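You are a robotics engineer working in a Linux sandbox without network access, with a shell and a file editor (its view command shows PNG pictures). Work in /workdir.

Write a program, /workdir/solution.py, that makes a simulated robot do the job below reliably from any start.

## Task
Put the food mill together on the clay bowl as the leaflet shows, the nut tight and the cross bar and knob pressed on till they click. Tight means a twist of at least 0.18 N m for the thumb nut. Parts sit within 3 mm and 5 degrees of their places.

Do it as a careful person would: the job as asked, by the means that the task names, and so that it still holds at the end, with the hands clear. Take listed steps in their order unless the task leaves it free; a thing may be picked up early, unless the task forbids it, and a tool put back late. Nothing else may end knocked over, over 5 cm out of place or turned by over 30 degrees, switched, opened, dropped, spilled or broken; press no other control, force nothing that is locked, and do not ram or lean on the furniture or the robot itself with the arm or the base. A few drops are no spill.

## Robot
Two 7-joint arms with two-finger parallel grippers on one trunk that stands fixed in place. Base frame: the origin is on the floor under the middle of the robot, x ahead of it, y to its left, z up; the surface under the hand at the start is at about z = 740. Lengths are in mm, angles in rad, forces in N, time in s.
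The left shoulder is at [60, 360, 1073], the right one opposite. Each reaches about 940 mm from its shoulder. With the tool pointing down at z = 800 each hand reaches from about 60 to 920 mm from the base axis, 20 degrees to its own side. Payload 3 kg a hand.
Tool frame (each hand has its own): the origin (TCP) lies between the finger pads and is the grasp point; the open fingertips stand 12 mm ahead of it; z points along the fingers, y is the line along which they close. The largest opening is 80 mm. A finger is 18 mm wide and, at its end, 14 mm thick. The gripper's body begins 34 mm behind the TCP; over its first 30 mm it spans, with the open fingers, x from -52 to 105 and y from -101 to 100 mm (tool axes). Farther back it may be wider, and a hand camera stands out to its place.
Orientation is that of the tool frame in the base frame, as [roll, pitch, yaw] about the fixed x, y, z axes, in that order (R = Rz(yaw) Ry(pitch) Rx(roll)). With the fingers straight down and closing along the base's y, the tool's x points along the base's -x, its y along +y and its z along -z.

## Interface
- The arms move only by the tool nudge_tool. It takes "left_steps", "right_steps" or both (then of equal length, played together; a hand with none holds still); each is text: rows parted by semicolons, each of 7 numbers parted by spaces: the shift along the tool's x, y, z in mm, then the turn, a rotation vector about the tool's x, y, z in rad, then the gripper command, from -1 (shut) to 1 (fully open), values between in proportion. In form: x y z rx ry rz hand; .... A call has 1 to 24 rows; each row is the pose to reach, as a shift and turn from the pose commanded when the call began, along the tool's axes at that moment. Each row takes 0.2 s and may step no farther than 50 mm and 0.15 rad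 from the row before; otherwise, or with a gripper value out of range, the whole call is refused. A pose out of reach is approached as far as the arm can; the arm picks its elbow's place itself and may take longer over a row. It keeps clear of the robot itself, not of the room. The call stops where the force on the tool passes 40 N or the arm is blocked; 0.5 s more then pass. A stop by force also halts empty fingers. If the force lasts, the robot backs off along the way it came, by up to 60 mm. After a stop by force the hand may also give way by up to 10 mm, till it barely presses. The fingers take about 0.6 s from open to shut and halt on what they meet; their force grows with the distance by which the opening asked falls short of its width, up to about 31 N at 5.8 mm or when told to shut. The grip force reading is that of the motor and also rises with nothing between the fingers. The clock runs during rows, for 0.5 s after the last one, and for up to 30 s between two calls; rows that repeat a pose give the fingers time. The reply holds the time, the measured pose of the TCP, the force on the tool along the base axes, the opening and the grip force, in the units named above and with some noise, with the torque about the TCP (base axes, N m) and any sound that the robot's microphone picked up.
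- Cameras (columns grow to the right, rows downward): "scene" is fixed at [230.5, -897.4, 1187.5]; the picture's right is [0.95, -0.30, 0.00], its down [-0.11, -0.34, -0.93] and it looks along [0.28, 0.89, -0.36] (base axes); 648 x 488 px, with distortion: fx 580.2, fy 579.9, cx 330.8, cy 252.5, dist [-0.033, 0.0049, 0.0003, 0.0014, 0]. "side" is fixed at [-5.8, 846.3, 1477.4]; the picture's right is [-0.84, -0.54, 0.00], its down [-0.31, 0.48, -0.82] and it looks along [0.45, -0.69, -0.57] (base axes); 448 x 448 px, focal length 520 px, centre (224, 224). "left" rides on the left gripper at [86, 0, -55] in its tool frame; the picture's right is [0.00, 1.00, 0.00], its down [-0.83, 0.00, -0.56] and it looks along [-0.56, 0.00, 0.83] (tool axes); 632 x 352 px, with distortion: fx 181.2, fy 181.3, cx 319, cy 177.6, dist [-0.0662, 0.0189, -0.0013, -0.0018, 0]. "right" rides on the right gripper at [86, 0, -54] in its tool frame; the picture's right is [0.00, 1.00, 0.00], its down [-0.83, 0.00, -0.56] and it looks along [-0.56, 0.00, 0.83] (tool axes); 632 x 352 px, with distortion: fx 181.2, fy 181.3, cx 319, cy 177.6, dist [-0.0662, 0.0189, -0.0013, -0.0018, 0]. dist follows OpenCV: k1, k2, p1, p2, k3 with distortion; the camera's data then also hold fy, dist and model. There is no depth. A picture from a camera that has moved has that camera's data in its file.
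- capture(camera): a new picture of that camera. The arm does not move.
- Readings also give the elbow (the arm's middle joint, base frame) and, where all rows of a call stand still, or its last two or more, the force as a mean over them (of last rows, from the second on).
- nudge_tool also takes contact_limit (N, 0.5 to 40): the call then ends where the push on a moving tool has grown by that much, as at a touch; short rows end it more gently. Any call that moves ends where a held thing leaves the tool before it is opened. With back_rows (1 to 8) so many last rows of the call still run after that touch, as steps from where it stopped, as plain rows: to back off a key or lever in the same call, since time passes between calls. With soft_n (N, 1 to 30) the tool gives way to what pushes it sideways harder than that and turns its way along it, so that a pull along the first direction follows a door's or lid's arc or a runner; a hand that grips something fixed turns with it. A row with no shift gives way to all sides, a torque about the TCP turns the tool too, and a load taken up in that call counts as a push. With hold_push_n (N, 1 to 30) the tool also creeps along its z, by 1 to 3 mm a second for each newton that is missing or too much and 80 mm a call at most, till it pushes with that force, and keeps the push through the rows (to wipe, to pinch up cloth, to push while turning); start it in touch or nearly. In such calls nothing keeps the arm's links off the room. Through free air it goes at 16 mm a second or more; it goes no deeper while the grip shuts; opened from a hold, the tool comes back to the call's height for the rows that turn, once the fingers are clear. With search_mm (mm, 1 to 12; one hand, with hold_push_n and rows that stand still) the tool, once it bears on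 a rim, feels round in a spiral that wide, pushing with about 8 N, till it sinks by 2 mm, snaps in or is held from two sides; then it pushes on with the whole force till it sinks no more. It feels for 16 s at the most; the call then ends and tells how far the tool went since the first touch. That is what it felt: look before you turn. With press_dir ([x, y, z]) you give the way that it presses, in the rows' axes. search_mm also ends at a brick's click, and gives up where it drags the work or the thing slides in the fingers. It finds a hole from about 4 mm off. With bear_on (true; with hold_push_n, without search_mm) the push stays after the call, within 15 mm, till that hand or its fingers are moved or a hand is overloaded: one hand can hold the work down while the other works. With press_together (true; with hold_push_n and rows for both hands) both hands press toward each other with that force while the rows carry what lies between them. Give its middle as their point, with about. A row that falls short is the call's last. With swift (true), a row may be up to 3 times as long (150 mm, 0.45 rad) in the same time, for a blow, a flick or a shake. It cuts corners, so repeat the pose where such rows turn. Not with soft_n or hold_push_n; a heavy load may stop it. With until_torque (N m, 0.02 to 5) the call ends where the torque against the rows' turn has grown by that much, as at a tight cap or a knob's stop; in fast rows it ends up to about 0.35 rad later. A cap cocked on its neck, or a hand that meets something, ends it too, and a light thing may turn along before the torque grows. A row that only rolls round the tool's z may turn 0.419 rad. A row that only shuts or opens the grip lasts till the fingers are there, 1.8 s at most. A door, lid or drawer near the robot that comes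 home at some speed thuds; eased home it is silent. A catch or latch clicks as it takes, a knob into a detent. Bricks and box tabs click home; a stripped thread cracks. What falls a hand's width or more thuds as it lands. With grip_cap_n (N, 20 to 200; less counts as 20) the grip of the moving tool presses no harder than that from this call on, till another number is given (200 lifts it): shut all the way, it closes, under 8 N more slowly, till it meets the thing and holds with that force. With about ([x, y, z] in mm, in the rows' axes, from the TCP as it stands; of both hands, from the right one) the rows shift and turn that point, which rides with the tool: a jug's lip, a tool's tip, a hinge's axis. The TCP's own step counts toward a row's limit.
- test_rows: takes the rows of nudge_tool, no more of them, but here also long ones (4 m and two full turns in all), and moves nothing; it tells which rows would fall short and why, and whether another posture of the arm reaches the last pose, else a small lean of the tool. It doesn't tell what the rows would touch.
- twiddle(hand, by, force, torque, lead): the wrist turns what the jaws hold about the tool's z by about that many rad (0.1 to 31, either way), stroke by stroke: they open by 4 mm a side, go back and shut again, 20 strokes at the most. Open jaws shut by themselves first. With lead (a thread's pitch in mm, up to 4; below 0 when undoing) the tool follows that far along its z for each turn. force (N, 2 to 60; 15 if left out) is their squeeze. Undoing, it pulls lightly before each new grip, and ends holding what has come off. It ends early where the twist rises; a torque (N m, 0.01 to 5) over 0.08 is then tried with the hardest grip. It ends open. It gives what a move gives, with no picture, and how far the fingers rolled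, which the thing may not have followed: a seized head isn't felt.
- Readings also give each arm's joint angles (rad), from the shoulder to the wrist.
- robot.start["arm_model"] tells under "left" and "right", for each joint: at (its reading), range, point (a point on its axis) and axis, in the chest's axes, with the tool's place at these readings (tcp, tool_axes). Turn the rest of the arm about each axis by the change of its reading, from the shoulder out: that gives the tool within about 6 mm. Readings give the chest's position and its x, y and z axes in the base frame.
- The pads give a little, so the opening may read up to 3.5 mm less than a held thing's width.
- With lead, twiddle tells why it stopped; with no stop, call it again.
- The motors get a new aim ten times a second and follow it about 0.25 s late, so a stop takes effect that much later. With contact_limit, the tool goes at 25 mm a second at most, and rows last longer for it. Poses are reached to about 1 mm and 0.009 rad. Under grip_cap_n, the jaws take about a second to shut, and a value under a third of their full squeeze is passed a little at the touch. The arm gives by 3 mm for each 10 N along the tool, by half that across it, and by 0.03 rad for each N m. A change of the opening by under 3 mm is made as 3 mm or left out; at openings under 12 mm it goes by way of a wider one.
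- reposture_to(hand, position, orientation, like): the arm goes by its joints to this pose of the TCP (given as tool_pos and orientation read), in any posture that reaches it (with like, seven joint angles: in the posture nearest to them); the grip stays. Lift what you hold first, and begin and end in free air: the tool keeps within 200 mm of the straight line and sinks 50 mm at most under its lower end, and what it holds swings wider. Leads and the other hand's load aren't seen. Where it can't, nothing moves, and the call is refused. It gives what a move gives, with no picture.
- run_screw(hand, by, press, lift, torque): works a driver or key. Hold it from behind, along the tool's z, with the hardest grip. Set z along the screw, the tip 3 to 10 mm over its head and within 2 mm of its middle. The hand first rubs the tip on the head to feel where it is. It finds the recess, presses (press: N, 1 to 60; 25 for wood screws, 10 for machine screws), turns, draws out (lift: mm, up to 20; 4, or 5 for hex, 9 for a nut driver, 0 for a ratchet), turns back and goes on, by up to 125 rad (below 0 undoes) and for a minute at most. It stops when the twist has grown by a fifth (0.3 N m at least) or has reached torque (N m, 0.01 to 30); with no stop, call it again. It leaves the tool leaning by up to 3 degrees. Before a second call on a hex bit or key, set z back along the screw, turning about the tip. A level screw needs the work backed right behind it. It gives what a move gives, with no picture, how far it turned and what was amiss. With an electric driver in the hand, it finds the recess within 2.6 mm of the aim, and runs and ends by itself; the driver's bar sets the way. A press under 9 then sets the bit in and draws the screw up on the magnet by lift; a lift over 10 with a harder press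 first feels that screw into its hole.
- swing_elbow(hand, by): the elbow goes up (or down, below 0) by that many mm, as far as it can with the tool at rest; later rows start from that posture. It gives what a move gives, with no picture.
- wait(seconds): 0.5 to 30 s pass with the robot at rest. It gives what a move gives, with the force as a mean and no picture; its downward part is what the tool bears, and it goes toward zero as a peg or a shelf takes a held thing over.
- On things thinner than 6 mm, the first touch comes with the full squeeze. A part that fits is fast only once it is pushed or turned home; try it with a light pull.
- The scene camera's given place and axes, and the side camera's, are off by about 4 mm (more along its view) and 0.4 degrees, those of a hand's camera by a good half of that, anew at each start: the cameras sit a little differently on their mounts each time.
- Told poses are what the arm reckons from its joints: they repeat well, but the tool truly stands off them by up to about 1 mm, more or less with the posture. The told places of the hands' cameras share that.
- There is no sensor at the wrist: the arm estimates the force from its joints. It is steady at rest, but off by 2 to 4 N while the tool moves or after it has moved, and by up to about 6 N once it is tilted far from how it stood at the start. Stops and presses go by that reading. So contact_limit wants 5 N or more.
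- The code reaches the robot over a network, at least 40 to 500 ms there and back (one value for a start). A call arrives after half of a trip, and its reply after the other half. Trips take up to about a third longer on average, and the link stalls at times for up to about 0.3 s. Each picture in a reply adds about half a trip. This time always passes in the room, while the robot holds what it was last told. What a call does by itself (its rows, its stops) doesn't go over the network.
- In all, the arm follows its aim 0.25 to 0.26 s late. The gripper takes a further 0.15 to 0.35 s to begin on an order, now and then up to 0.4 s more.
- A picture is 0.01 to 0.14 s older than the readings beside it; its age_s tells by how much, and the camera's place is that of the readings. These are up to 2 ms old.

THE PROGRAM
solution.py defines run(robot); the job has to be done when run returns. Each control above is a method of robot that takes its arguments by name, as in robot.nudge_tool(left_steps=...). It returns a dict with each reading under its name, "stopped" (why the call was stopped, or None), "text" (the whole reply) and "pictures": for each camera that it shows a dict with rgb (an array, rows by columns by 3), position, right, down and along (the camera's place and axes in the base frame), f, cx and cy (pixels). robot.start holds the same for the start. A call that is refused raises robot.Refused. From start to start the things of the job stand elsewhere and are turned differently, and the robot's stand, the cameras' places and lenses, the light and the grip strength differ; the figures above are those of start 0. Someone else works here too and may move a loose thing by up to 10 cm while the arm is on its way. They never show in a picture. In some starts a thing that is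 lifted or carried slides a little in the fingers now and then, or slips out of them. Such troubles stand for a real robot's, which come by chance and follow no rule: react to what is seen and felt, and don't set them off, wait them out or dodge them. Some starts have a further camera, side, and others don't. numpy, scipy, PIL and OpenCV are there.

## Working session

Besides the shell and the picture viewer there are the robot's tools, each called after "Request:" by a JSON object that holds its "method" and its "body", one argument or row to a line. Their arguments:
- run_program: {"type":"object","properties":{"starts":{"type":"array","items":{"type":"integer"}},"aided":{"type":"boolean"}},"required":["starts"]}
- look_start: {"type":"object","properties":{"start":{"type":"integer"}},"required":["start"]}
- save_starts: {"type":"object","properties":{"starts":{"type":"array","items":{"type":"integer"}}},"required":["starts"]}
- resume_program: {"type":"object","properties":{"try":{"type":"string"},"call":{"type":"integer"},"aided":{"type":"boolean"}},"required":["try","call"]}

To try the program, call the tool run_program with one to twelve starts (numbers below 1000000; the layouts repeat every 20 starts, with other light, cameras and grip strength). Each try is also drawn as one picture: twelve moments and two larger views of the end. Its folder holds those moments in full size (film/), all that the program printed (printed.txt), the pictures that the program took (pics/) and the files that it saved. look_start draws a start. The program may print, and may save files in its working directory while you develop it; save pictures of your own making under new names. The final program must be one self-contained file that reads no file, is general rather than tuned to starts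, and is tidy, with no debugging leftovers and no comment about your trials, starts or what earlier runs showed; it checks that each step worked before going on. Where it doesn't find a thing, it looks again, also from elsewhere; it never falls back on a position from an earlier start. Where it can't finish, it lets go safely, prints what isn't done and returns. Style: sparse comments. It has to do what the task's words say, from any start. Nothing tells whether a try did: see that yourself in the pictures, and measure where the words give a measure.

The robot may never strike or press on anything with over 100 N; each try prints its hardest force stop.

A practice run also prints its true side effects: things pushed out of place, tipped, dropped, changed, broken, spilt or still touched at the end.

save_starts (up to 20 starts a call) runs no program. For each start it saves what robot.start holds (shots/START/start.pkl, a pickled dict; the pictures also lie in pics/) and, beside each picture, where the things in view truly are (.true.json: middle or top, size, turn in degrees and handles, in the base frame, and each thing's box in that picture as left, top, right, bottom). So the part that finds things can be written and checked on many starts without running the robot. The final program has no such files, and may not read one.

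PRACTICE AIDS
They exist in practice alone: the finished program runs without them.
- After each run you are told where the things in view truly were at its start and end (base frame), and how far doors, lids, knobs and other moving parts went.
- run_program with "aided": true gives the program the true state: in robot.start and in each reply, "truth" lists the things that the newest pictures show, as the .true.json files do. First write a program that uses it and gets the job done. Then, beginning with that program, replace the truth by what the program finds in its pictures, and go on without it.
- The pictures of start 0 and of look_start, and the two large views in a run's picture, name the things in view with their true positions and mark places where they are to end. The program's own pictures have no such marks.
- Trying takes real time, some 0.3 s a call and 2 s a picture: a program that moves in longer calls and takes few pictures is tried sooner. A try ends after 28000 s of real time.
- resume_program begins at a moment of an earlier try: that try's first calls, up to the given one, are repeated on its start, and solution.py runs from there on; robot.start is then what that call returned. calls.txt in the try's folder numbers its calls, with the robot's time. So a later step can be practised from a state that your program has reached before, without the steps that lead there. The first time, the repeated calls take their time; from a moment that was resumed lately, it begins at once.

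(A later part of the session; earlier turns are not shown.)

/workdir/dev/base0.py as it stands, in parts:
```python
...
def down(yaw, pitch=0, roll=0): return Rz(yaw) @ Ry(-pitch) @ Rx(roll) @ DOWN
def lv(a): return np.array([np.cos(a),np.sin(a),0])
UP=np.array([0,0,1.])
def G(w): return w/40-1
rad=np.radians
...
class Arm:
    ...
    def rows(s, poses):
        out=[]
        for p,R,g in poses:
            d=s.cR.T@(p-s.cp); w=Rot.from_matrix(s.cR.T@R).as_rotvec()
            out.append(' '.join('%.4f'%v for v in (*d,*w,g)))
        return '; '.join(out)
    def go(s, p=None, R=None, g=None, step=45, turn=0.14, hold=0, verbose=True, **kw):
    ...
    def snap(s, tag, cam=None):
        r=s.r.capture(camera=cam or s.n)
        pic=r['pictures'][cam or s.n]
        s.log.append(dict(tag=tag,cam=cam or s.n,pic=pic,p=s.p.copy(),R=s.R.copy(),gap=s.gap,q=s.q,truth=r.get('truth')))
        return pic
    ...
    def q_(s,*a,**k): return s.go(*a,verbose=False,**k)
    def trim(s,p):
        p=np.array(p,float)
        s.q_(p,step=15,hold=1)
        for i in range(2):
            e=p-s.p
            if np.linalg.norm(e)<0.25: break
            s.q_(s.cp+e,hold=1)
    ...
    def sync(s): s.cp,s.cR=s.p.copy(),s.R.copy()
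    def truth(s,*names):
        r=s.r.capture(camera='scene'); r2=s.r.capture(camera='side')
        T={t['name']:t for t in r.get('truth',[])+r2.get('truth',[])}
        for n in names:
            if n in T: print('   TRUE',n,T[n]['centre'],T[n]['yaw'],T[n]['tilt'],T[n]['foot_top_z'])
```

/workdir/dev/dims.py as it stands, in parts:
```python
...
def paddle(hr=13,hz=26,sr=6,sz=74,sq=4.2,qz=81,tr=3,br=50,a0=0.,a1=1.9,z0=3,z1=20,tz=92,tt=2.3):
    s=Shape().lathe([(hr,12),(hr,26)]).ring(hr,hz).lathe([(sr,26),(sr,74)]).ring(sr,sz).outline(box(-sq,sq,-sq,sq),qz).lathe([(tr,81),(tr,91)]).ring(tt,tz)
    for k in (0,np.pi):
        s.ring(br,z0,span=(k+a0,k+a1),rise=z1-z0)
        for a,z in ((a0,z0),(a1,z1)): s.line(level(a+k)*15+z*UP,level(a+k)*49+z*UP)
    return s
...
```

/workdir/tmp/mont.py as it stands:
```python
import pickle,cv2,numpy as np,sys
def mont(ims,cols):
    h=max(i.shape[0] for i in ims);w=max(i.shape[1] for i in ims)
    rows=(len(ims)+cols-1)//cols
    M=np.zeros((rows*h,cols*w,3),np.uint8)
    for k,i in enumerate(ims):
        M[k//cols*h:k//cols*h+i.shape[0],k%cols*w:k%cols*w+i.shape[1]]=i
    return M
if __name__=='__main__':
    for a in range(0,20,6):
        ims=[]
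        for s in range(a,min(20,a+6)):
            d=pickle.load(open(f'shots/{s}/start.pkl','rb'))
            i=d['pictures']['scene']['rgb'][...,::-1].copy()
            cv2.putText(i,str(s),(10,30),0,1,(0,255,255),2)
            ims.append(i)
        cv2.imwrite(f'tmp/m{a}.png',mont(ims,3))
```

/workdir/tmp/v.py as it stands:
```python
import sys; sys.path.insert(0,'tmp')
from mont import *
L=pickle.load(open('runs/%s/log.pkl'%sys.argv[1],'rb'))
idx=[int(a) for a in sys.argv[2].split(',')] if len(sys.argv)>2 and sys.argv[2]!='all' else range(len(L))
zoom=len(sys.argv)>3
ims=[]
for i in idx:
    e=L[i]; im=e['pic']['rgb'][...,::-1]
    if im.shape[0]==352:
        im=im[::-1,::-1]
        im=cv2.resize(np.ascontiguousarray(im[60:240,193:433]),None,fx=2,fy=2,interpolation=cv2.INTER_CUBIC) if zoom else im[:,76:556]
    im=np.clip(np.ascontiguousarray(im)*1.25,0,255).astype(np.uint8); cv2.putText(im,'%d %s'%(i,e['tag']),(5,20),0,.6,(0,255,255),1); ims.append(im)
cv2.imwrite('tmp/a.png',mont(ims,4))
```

Request:
{"method": "resume_program", "body": {
  "try": "runs/008_start11",
  "call": 137,
  "aided": true
}}

```text
start 11: the program ran to its end; ended at 396 s after 59 calls; force stops 0; side effects: none; picture: runs/009_start11/film.png
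truly, at the start (base frame, mm): clay bowl middle [509.0, 87.0, 781.0], turned -96.0 degrees; mill hopper middle [672.0, 412.0, 780.0], turned 144.0 degrees; sieve disc middle [402.0, 306.0, 750.0], turned 14.0 degrees; mill paddle middle [578.0, -96.0, 786.0], turned -96.0 degrees; mill spring middle [456.0, -378.0, 757.0], turned 62.0 degrees; crank arm middle [272.0, -86.0, 753.0], turned -87.0 degrees; cross bar middle [437.0, -152.0, 759.0], turned -87.0 degrees; thumb nut middle [363.0, -416.0, 747.0], turned -45.0 degrees; crank knob middle [573.0, -192.0, 759.0], turned -104.0 degrees; wide drying board middle [398.0, -174.0, 748.0], turned -87.0 degrees; instruction leaflet middle [806.0, -145.0, 873.0], turned -83.0 degrees
truly, at the end (base frame, mm): clay bowl middle [509.0, 87.0, 781.0], turned -96.0 degrees; mill hopper middle [468.0, 86.0, 832.0], turned -90.0 degrees; sieve disc middle [510.0, 86.0, 805.0], turned 56.0 degrees; mill paddle middle [510.0, 86.0, 843.0], turned 136.0 degrees; mill spring middle [510.0, 87.0, 843.0], turned -70.0 degrees; crank arm middle [482.0, 110.0, 879.0], turned 138.0 degrees; cross bar middle [510.0, 86.0, 865.0], turned -90.0 degrees; thumb nut middle [510.0, 86.0, 892.0], turned -44.0 degrees; crank knob middle [573.0, -192.0, 759.0], turned -104.0 degrees; wide drying board middle [398.0, -174.0, 748.0], turned -87.0 degrees; instruction leaflet middle [806.0, -145.0, 873.0], turned -83.0 degrees
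.9] err [ 0.7   0.17 -0.7 ] rerr [-2.67 -5.76 -0.84] F [0.3 0.4 0.5] T [-0.05 -0.05 -0.17] gap 16.8 gf 33.7 []
right t 253.4 at [509.6  61.4 885.1] err [ 0.34 -0.    3.6 ] rerr [-3.03 -1.54  1.25] F [-0.4  0.   0.5] T [ 0.1  -0.06 -0.07] gap 16.8 gf 34.3 ["stopped in row 9 (right hand): the force on the tool changed by as much as was asked; the commanded pose now lies on the row's line, as far along as the tool got"]
   TRUE crank arm [510.0, 52.0, 884.0] -91.0 0 [871.0, 897.0]
right t 257.7 at [509.6  61.4 885.1] err [0. 0. 0.] rerr [-0.03 -2.    0.01] F [0.  0.2 0.2] T [ 0.09 -0.08 -0.09] gap 39.8 gf 0.1 []
   TRUE crank arm [510.0, 52.0, 884.0] -91.0 1 [869.0, 898.0]
   TRUE mill paddle [510.0, 86.0, 843.0] -91.0 0 [797.0, 889.0]
right t 278.1 at [ 363.3 -415.9  754.3] err [-0.2  0.2 -1.4] rerr [ 5.59 -2.   -1.59] F [ 0.1 -0.5  1.2] T [ 0.09  0.   -0.14] gap 25.4 gf 34.2 []
right t 292.1 at [509.7  87.  899.2] err [ 0.   0.6 10.2] rerr [ 4.99 -4.6  -2.22] F [0.1 0.6 0.9] T [ 0.04 -0.06 -0.15] gap 25.2 gf 34.1 ["stopped in row 5 (right hand): the force on the tool changed by as much as was asked; the commanded pose now lies on the row's line, as far along as the tool got"]
   TRUE thumb nut [510.0, 86.0, 893.0] 45.0 1 [885.0, 900.0]
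right t 296.4 at [509.7  86.3 898.8] err [ 0.  -0.7 -0.4] rerr [ 1.59 -0.   -5.59] F [0.6 0.  3.5] T [ 0.1  -0.12 -0.02] gap 25.2 gf 33.9 []
   TRUE thumb nut [510.0, 86.0, 892.0] -46.0 0 [885.0, 900.0]
   TRUE crank arm [510.0, 52.0, 884.0] -91.0 1 [869.0, 898.0]
 right t 328.2 [510.   86.7 898.4] yaw -0.0 F [-0.2  0.1 -0.1] T [ 0.   -0.02 -0.15] gap 39.6 None ['fingers rolled: 6.283', 'strokes: 4']
   TRUE thumb nut [510.0, 86.0, 892.0] -45.0 0 [885.0, 900.0]
   TRUE crank arm [545.0, 92.0, 877.0] 14.0 18 [851.0, 903.0]
   TRUE mill paddle [510.0, 86.0, 843.0] 11.0 0 [797.0, 890.0]
 right t 360.7 [510.3  86.7 897.9] yaw 0.2 F [ 0.7 -0.6  0.1] T [ 0.13  0.05 -0.08] gap 39.6 None ['fingers rolled: 6.283', 'strokes: 4']
   TRUE thumb nut [510.0, 86.0, 892.0] -44.0 0 [885.0, 900.0]
   TRUE crank arm [530.0, 116.0, 881.0] 60.0 14 [860.0, 902.0]
   TRUE mill paddle [510.0, 86.0, 843.0] 60.0 0 [797.0, 889.0]
 right t 393.2 [509.3  86.6 897.4] yaw 0.2 F [ 0.1 -0.1 -0.2] T [-0.01 -0.14 -0.03] gap 39.6 None ['fingers rolled: 6.283', 'strokes: 4']
   TRUE thumb nut [510.0, 86.0, 892.0] -44.0 0 [884.0, 899.0]
   TRUE crank arm [482.0, 110.0, 879.0] 138.0 13 [856.0, 903.0]
   TRUE mill paddle [510.0, 86.0, 843.0] 136.0 0 [797.0, 889.0]
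```

```bash
cd /workdir
tail -22 runs/009_start11/calls.txt | tr '\n' ';'; cat > dev/e7.py <<'E'
def run(robot):
    log=[]
    L=Arm(robot,'left',log); R=Arm(robot,'right',log); print(R.p); R.g=-1
    B=np.array([509.7,86.4,740])
    try:
        for i in range(16):
            R.go(R=down(rad(-70)),turn=.3,hold_push_n=24,until_torque=0.35); R.truth('thumb nut','crank arm')
            R.go(g=G(36),hold=2,verbose=False); p=R.p.copy(); R.q_(p,down(rad(100))); R.sync(); R.trim(p); R.go(g=-1,hold=3,verbose=False)
    finally:
        pickle.dump(log,open('log.pkl','wb'))
E
cat dev/base0.py dev/e7.py > solution.py
```

```text
175 288.0 s nudge_tool;176 289.4 s nudge_tool;177 289.9 s capture;178 292.1 s nudge_tool;179 292.6 s capture;180 293.3 s capture;181 294.1 s capture;182 296.4 s nudge_tool;183 296.9 s capture;184 297.7 s capture;185 328.2 s twiddle;186 328.6 s capture;187 329.3 s capture;188 330.1 s capture;189 360.7 s twiddle;190 361.2 s capture;191 361.9 s capture;192 362.6 s capture;193 393.2 s twiddle;194 393.8 s capture;195 394.4 s capture;196 395.3 s capture;
```

Request:
{"method": "resume_program", "body": {
  "try": "runs/009_start11",
  "call": 182,
  "aided": true
}}

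```text
start 11: the program ran to its end; ended at 546 s after 139 calls; force stops 1, the hardest at 42 N; side effects: fm bar is still touched; fm nut is still touched; picture: runs/010_start11/film.png
truly, at the start (base frame, mm): clay bowl middle [509.0, 87.0, 781.0], turned -96.0 degrees; mill hopper middle [672.0, 412.0, 780.0], turned 144.0 degrees; sieve disc middle [402.0, 306.0, 750.0], turned 14.0 degrees; mill paddle middle [578.0, -96.0, 786.0], turned -96.0 degrees; mill spring middle [456.0, -378.0, 757.0], turned 62.0 degrees; crank arm middle [272.0, -86.0, 753.0], turned -87.0 degrees; cross bar middle [437.0, -152.0, 759.0], turned -87.0 degrees; thumb nut middle [363.0, -416.0, 747.0], turned -45.0 degrees; crank knob middle [573.0, -192.0, 759.0], turned -104.0 degrees; wide drying board middle [398.0, -174.0, 748.0], turned -87.0 degrees; instruction leaflet middle [806.0, -145.0, 873.0], turned -83.0 degrees
truly, at the end (base frame, mm): clay bowl middle [521.0, 148.0, 781.0], turned 153.0 degrees; mill hopper middle [475.0, 141.0, 832.0], turned -79.0 degrees; sieve disc middle [517.0, 150.0, 805.0], turned 69.0 degrees; mill paddle middle [517.0, 149.0, 843.0], turned 44.0 degrees; mill spring middle [516.0, 150.0, 843.0], turned -160.0 degrees; crank arm middle [543.0, 174.0, 880.0], turned 46.0 degrees; cross bar middle [516.0, 149.0, 867.0], turned -80.0 degrees; thumb nut middle [517.0, 149.0, 892.0], turned 63.0 degrees; crank knob middle [573.0, -192.0, 759.0], turned -104.0 degrees; wide drying board middle [398.0, -174.0, 748.0], turned -87.0 degrees; instruction leaflet middle [806.0, -145.0, 873.0], turned -83.0 degrees
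 42 N', 'stopped in row 3 (right hand): the torque grew by the amount asked; the commanded pose is now the measured one']
   TRUE crank arm [544.0, 149.0, 881.0] 53.0 15 [860.0, 903.0]
right t 470.4 at [521.2 108.9 864.3] err [ 1.5  3.8 -0.3] rerr [  -5.25  -17.39 1075.16] F [ 0.3 -0.1  2.4] T [-0.17  0.05 -0.12] gap 24.0 gf 33.9 ['stops so far: 1, the hardest at 42 N', 'stopped in row 7 (right hand): the torque grew by the amount asked; the commanded pose is now the measured one']
   TRUE crank arm [563.0, 78.0, 881.0] -46.0 15 [859.0, 903.0]
SHORT [ 3.6 -0.9  4.2] None ['stops so far: 1, the hardest at 42 N']
SHORT [-3.2  4.7  0.1] None ['stops so far: 1, the hardest at 42 N']
right t 486.1 at [516.4 115.8 864.4] err [-1.6  2.5 -0.1] rerr [  -8.26  -19.82 2326.21] F [0.4 0.1 1.4] T [0.06 0.11 0.02] gap 24.0 gf 34.5 ['stops so far: 1, the hardest at 42 N', 'stopped in row 3 (right hand): the torque grew by the amount asked; the commanded pose is now the measured one']
   TRUE crank arm [560.0, 144.0, 881.0] 23.0 15 [859.0, 903.0]
right t 497.3 at [517.2 117.9 864.3] err [ 0.9  2.2 -0.2] rerr [   8.47  -11.52 2599.32] F [-0.5  0.7  2.5] T [ 0.15  0.03 -0.01] gap 24.0 gf 33.6 ['stops so far: 1, the hardest at 42 N', 'stopped in row 3 (right hand): the torque grew by the amount asked; the commanded pose is now the measured one']
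   TRUE crank arm [552.0, 153.0, 880.0] 34.0 15 [858.0, 903.0]
right t 507.4 at [518.3 120.6 864.3] err [ 0.8  3.1 -0.1] rerr [   1.92   -7.77 2408.32] F [-1.3 -0.2  3.5] T [ 0.01 -0.06 -0.1 ] gap 24.0 gf 34.2 ['stops so far: 1, the hardest at 42 N', 'stopped in row 3 (right hand): the torque grew by the amount asked; the commanded pose is now the measured one']
   TRUE crank arm [561.0, 147.0, 880.0] 18.0 15 [857.0, 903.0]
right t 519.8 at [518.5 122.5 864.3] err [0.1 2.1 0.2] rerr [  -3.97  -14.3  2166.28] F [-0.2  0.7  2.6] T [-0.05 -0.05 -0.13] gap 24.0 gf 33.5 ['stops so far: 1, the hardest at 42 N', 'stopped in row 5 (right hand): the torque grew by the amount asked; the commanded pose is now the measured one']
   TRUE crank arm [567.0, 135.0, 879.0] -1.0 15 [856.0, 903.0]
right t 534.0 at [519.8 125.  864.4] err [1.3 3.3 0.9] rerr [  -2.67  -13.9  2351.28] F [-2.1  0.2  3.9] T [ 0.04 -0.22  0.03] gap 24.0 gf 33.9 ['stops so far: 1, the hardest at 42 N', 'stopped in row 3 (right hand): the torque grew by the amount asked; the commanded pose is now the measured one']
   TRUE crank arm [566.0, 145.0, 879.0] 6.0 15 [855.0, 903.0]
```

```bash
cd /workdir && d=$(ls -d runs/* | tail -1); cut -c1-250 $d/printed.txt | head -30
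```

```text
[509.9  86.2 899. ]
right t 298.4 at [510.7  86.8 894.1] err [ 0.8  0.6 -4.9] rerr [-0.65 -4.06  0.14] F [-2.1 -3.8 18.7] T [ 0.14  0.13 -0.09] gap 25.2 gf 33.8 []
   TRUE thumb nut [511.0, 87.0, 892.0] -111.0 0 [885.0, 900.0]
   TRUE crank arm [510.0, 52.0, 884.0] -91.0 1 [869.0, 898.0]
SHORT [-1.2 -0.5 -9.3] None []
right t 318.1 at [511.3  89.  893.2] err [ 0.2  2.2 -1.6] rerr [  4.32 -11.83   2.14] F [-3.5 -0.4 23.1] T [-0.02 -0.22  0.02] gap 25.2 gf 33.8 []
   TRUE thumb nut [512.0, 88.0, 892.0] -125.0 0 [884.0, 899.0]
   TRUE crank arm [538.0, 113.0, 879.0] 47.0 15 [856.0, 903.0]
SHORT [ -0.4  -2.4 -13. ] None []
right t 337.7 at [512.1  91.5 892.2] err [ 1.   3.1 -0.5] rerr [ 3.63 -9.95  2.14] F [-2.7  0.1 22.9] T [-0.09 -0.18 -0.06] gap 24.0 gf 34.3 []
   TRUE thumb nut [513.0, 89.0, 891.0] 87.0 0 [884.0, 899.0]
   TRUE crank arm [543.0, 108.0, 881.0] 33.0 9 [862.0, 900.0]
SHORT [ -0.4  -3.2 -10.8] stopped in row 16 (right hand): the force on the tool passed its limit at 42 N (the readings are from after the stop); the commanded pose is now the measured one ['stops so far: 1, the hardest at 42 N', 'stopped in row 16 (r
right t 355.3 at [514.   91.9 881.4] err [  2.4   1.1 -13.3] rerr [  2.61   0.11 731.14] F [-0.9  0.2 -0.5] T [ 0.06 -0.05 -0.04] gap 20.4 gf 34.6 ['stops so far: 1, the hardest at 42 N', 'stopped in row 5 (right hand): the torque grew by the amount 
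   TRUE thumb nut [511.0, 94.0, 891.0] 23.0 0 [884.0, 899.0]
   TRUE crank arm [542.0, 77.0, 880.0] -28.0 11 [859.0, 901.0]
right t 375.1 at [514.9  90.3 881.5] err [ 1.6 -1.4  0. ] rerr [-3.19 -2.89 14.14] F [0.  1.2 0.9] T [-0.04 -0.02  0.05] gap 20.2 gf 33.6 ['stops so far: 1, the hardest at 42 N', 'stopped in row 10 (right hand): the torque grew by the amount asked; t
   TRUE thumb nut [513.0, 96.0, 892.0] -8.0 1 [884.0, 899.0]
   TRUE crank arm [526.0, 64.0, 885.0] -67.0 1 [871.0, 898.0]
right t 393.0 at [515.   93.2 875.4] err [ 0.1  3.6 -6. ] rerr [ -15.29   -5.99 1676.24] F [-0.9 -1.5  1.1] T [ 0.12 -0.06 -0.12] gap 24.4 gf 34.1 ['stops so far: 1, the hardest at 42 N', 'stopped in row 5 (right hand): the torque grew by the amount 
   TRUE thumb nut [522.0, 95.0, 891.0] 51.0 0 [884.0, 899.0]
   TRUE crank arm [556.0, 95.0, 884.0] 1.0 1 [871.0, 898.0]
right t 410.1 at [517.   95.7 866. ] err [ 2.7  2.5 -8.3] rerr [ -1.81  -1.05 755.14] F [0.8 1.  0.7] T [-0.07 -0.01 -0.11] gap 23.6 gf 34.1 ['stops so far: 1, the hardest at 42 N', 'stopped in row 8 (right hand): the torque grew by the amount asked;
   TRUE thumb nut [529.0, 90.0, 891.0] 1.0 0 [884.0, 899.0]
   TRUE crank arm [549.0, 61.0, 882.0] -53.0 11 [863.0, 901.0]
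SHORT [1.1 0.5 4.6] None ['stops so far: 1, the hardest at 42 N']
right t 426.6 at [520.7  97.3 868.4] err [3.  0.9 0.1] rerr [ -37.81  -27.3  2650.73] F [3.9 0.1 1.9] T [-0.14 -0.1   0.16] gap 23.2 gf 34.0 ['heard: pop', 'stops so far: 1, the hardest at 42 N', 'stopped in row 3 (right hand): the torque grew by the
   TRUE crank arm [546.0, 142.0, 886.0] 52.0 11 [867.0, 905.0]
right t 441.0 at [519.7 102.7 865.2] err [-0.4  6.4 -3.8] rerr [  -1.06  -15.75 1370.34] F [-1.   0.3  4.8] T [-0.32 -0.13 -0.06] gap 23.2 gf 34.4 ['stops so far: 1, the hardest at 42 N', 'stopped in row 7 (right hand): the torque grew by the amount 
   TRUE crank arm [568.0, 90.0, 882.0] -21.0 14 [862.0, 903.0]
```

```bash
cd /workdir
cat > dev/e8.py <<'E'
def run(robot):
    log=[]
    L=Arm(robot,'left',log); R=Arm(robot,'right',log); print(R.p); R.g=-1
    B=np.array([509.7,86.4,740])
    try:
        R.go(g=G(45),hold=2); R.q_(B+240*UP); cy=rad(-91)
        Rm=down(cy+np.pi,rad(60)); T=B+72*lv(cy)+154*UP
        R.q_(T+60*UP-Rm[:,2]*60,Rm,G(30)); R.trim(T-Rm[:,2]*40); R.snap('hold'); R.trim(T); R.go(g=G(13),hold=2); R.snap('hold'); print(R.q)
        N=B+(145+17)*UP
        for y in (-90,-120,-135,-60,-45,-30,90,60,45):
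            r=robot.test_rows(left_steps=L.rows([(N+90*UP,down(rad(y)),0),(N,down(rad(y)),0),(N-8*UP,down(rad(y)),0)])); print(y,{k:v for k,v in r.items() if k!='text'} if y==-90 else r['text'])
        L.q_(N+90*UP,down(rad(-90)),G(40)); L.trim(N+30*UP); L.snap('nut'); L.trim(N); L.snap('nut'); R.snap('hold'); L.snap('scene','scene'); L.snap('side','side')
        for y in (-110,-120,-130,-140,-70,-60,-50,-40):
            r=robot.test_rows(left_steps=L.rows([(N,down(rad(y)),0)])); print(y,r['text'])
    finally:
        pickle.dump(log,open('log.pkl','wb'))
E
cat dev/base0.py dev/e8.py > solution.py
```

```text
(no output)
```

Request:
{"method": "resume_program", "body": {
  "try": "runs/009_start11",
  "call": 178,
  "aided": true
}}

```text
start 11: the program ran to its end; ended at 335 s after 39 calls; force stops 0; side effects: none; picture: runs/011_start11/film.png
truly, at the start (base frame, mm): clay bowl middle [509.0, 87.0, 781.0], turned -96.0 degrees; mill hopper middle [672.0, 412.0, 780.0], turned 144.0 degrees; sieve disc middle [402.0, 306.0, 750.0], turned 14.0 degrees; mill paddle middle [578.0, -96.0, 786.0], turned -96.0 degrees; mill spring middle [456.0, -378.0, 757.0], turned 62.0 degrees; crank arm middle [272.0, -86.0, 753.0], turned -87.0 degrees; cross bar middle [437.0, -152.0, 759.0], turned -87.0 degrees; thumb nut middle [363.0, -416.0, 747.0], turned -45.0 degrees; crank knob middle [573.0, -192.0, 759.0], turned -104.0 degrees; wide drying board middle [398.0, -174.0, 748.0], turned -87.0 degrees; instruction leaflet middle [806.0, -145.0, 873.0], turned -83.0 degrees
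truly, at the end (base frame, mm): clay bowl middle [509.0, 87.0, 781.0], turned -96.0 degrees; mill hopper middle [468.0, 86.0, 832.0], turned -90.0 degrees; sieve disc middle [510.0, 86.0, 805.0], turned 58.0 degrees; mill paddle middle [510.0, 86.0, 843.0], turned -90.0 degrees; crank arm middle [510.0, 51.0, 884.0], turned -91.0 degrees; cross bar middle [510.0, 86.0, 865.0], turned -90.0 degrees; thumb nut middle [510.0, 86.0, 893.0], turned 45.0 degrees; crank knob middle [573.0, -192.0, 759.0], turned -104.0 degrees; wide drying board middle [398.0, -174.0, 748.0], turned -87.0 degrees; instruction leaflet middle [806.0, -145.0, 873.0], turned -83.0 degrees
[509.9  86.4 899.4]
right t 296.2 at [509.9  86.4 899.3] err [ 0.   0.  -0.1] rerr [0. 0. 0.] F [-1.1  0.7  0.4] T [-0.01 -0.1  -0.04] gap 45.2 gf 0.0 []
right t 312.6 at [509.1  14.9 894. ] err [ 0.07  0.17 -0.4 ] rerr [ 3.76 -2.85 -1.6 ] F [1.6 1.5 1.7] T [-0.05 -0.02 -0.04] gap 13.2 gf 0.1 []
[-0.56  0.8   1.2   2.25  1.28  0.24 -2.46]
-90 {'stopped': None, 'every row is in reach': '', 'truth': [{'name': 'clay bowl', 'centre': [509.0, 87.0, 781.0], 'size': [190.0, 190.0, 81.0], 'yaw': -96.0, 'tilt': 0, 'foot_top_z': [740.0, 821.0]}, {'name': 'mill hopper', 'centre': [468.0, 86.0, 832.0], 'size': [208.0, 295.0, 81.0], 'yaw': -90.0, 'tilt': 0, 'foot_top_z': [791.0, 872.0]}, {'name': 'sieve disc', 'centre': [510.0, 86.0, 805.0], 'size': [108.0, 108.0, 21.0], 'yaw': 58.0, 'tilt': 0, 'foot_top_z': [794.0, 815.0]}, {'name': 'mill paddle', 'centre': [510.0, 86.0, 843.0], 'size': [100.0, 100.0, 92.0], 'yaw': -90.0, 'tilt': 0, 'foot_top_z': [797.0, 889.0]}, {'name': 'mill spring', 'centre': [510.0, 86.0, 843.0], 'size': [20.0, 19.0, 35.0], 'yaw': 63.0, 'tilt': 0, 'foot_top_z': [825.0, 860.0]}, {'name': 'crank arm',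 'centre': [510.0, 51.0, 884.0], 'size': [90.0, 21.0, 26.0], 'yaw': -91.0, 'tilt': 1, 'foot_top_z': [869.0, 898.0]}, {'name': 'cross bar', 'centre': [510.0, 86.0, 865.0], 'size': [208.0, 24.0, 8.0], 'yaw': -90.0, 'tilt': 0, 'foot_top_z': [861.0, 869.0]}, {'name': 'thumb nut', 'centre': [510.0, 86.0, 893.0], 'size': [26.0, 26.0, 15.0], 'yaw': 45.0, 'tilt': 0, 'foot_top_z': [885.0, 900.0]}, {'name': 'crank knob', 'centre': [573.0, -192.0, 759.0], 'size': [32.0, 32.0, 38.0], 'yaw': -104.0, 'tilt': 0, 'foot_top_z': [740.0, 778.0]}, {'name': 'wide drying board', 'centre': [398.0, -174.0, 748.0], 'size': [270.0, 150.0, 17.0], 'yaw': -87.0, 'tilt': 0, 'foot_top_z': [740.0, 757.0]}, {'name': 'instruction leaflet', 'centre': [806.0, -145.0, 873.0], 'size': [420.0, 193.0, 265.0], 'yaw': -83.0, 'tilt': 0, 'foot_top_z': [740.0, 1005.0]}], 'pictures': {}}
-120 every row is in reach
-135 every row is in reach
-60 every row is in reach
-45 every row is in reach
-30 every row is in reach
90 every row is in reach
60 every row is in reach
45 every row is in reach
-110 every row is in reach
-120 every row is in reach
-130 every row is in reach
-140 every row is in reach
-70 every row is in reach
-60 every row is in reach
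-50 every row is in reach
-40 every row is in reach
```

```bash
cd /workdir && d=$(ls runs | tail -1); python3 tmp/v.py $d
```

```text
(no output)
```

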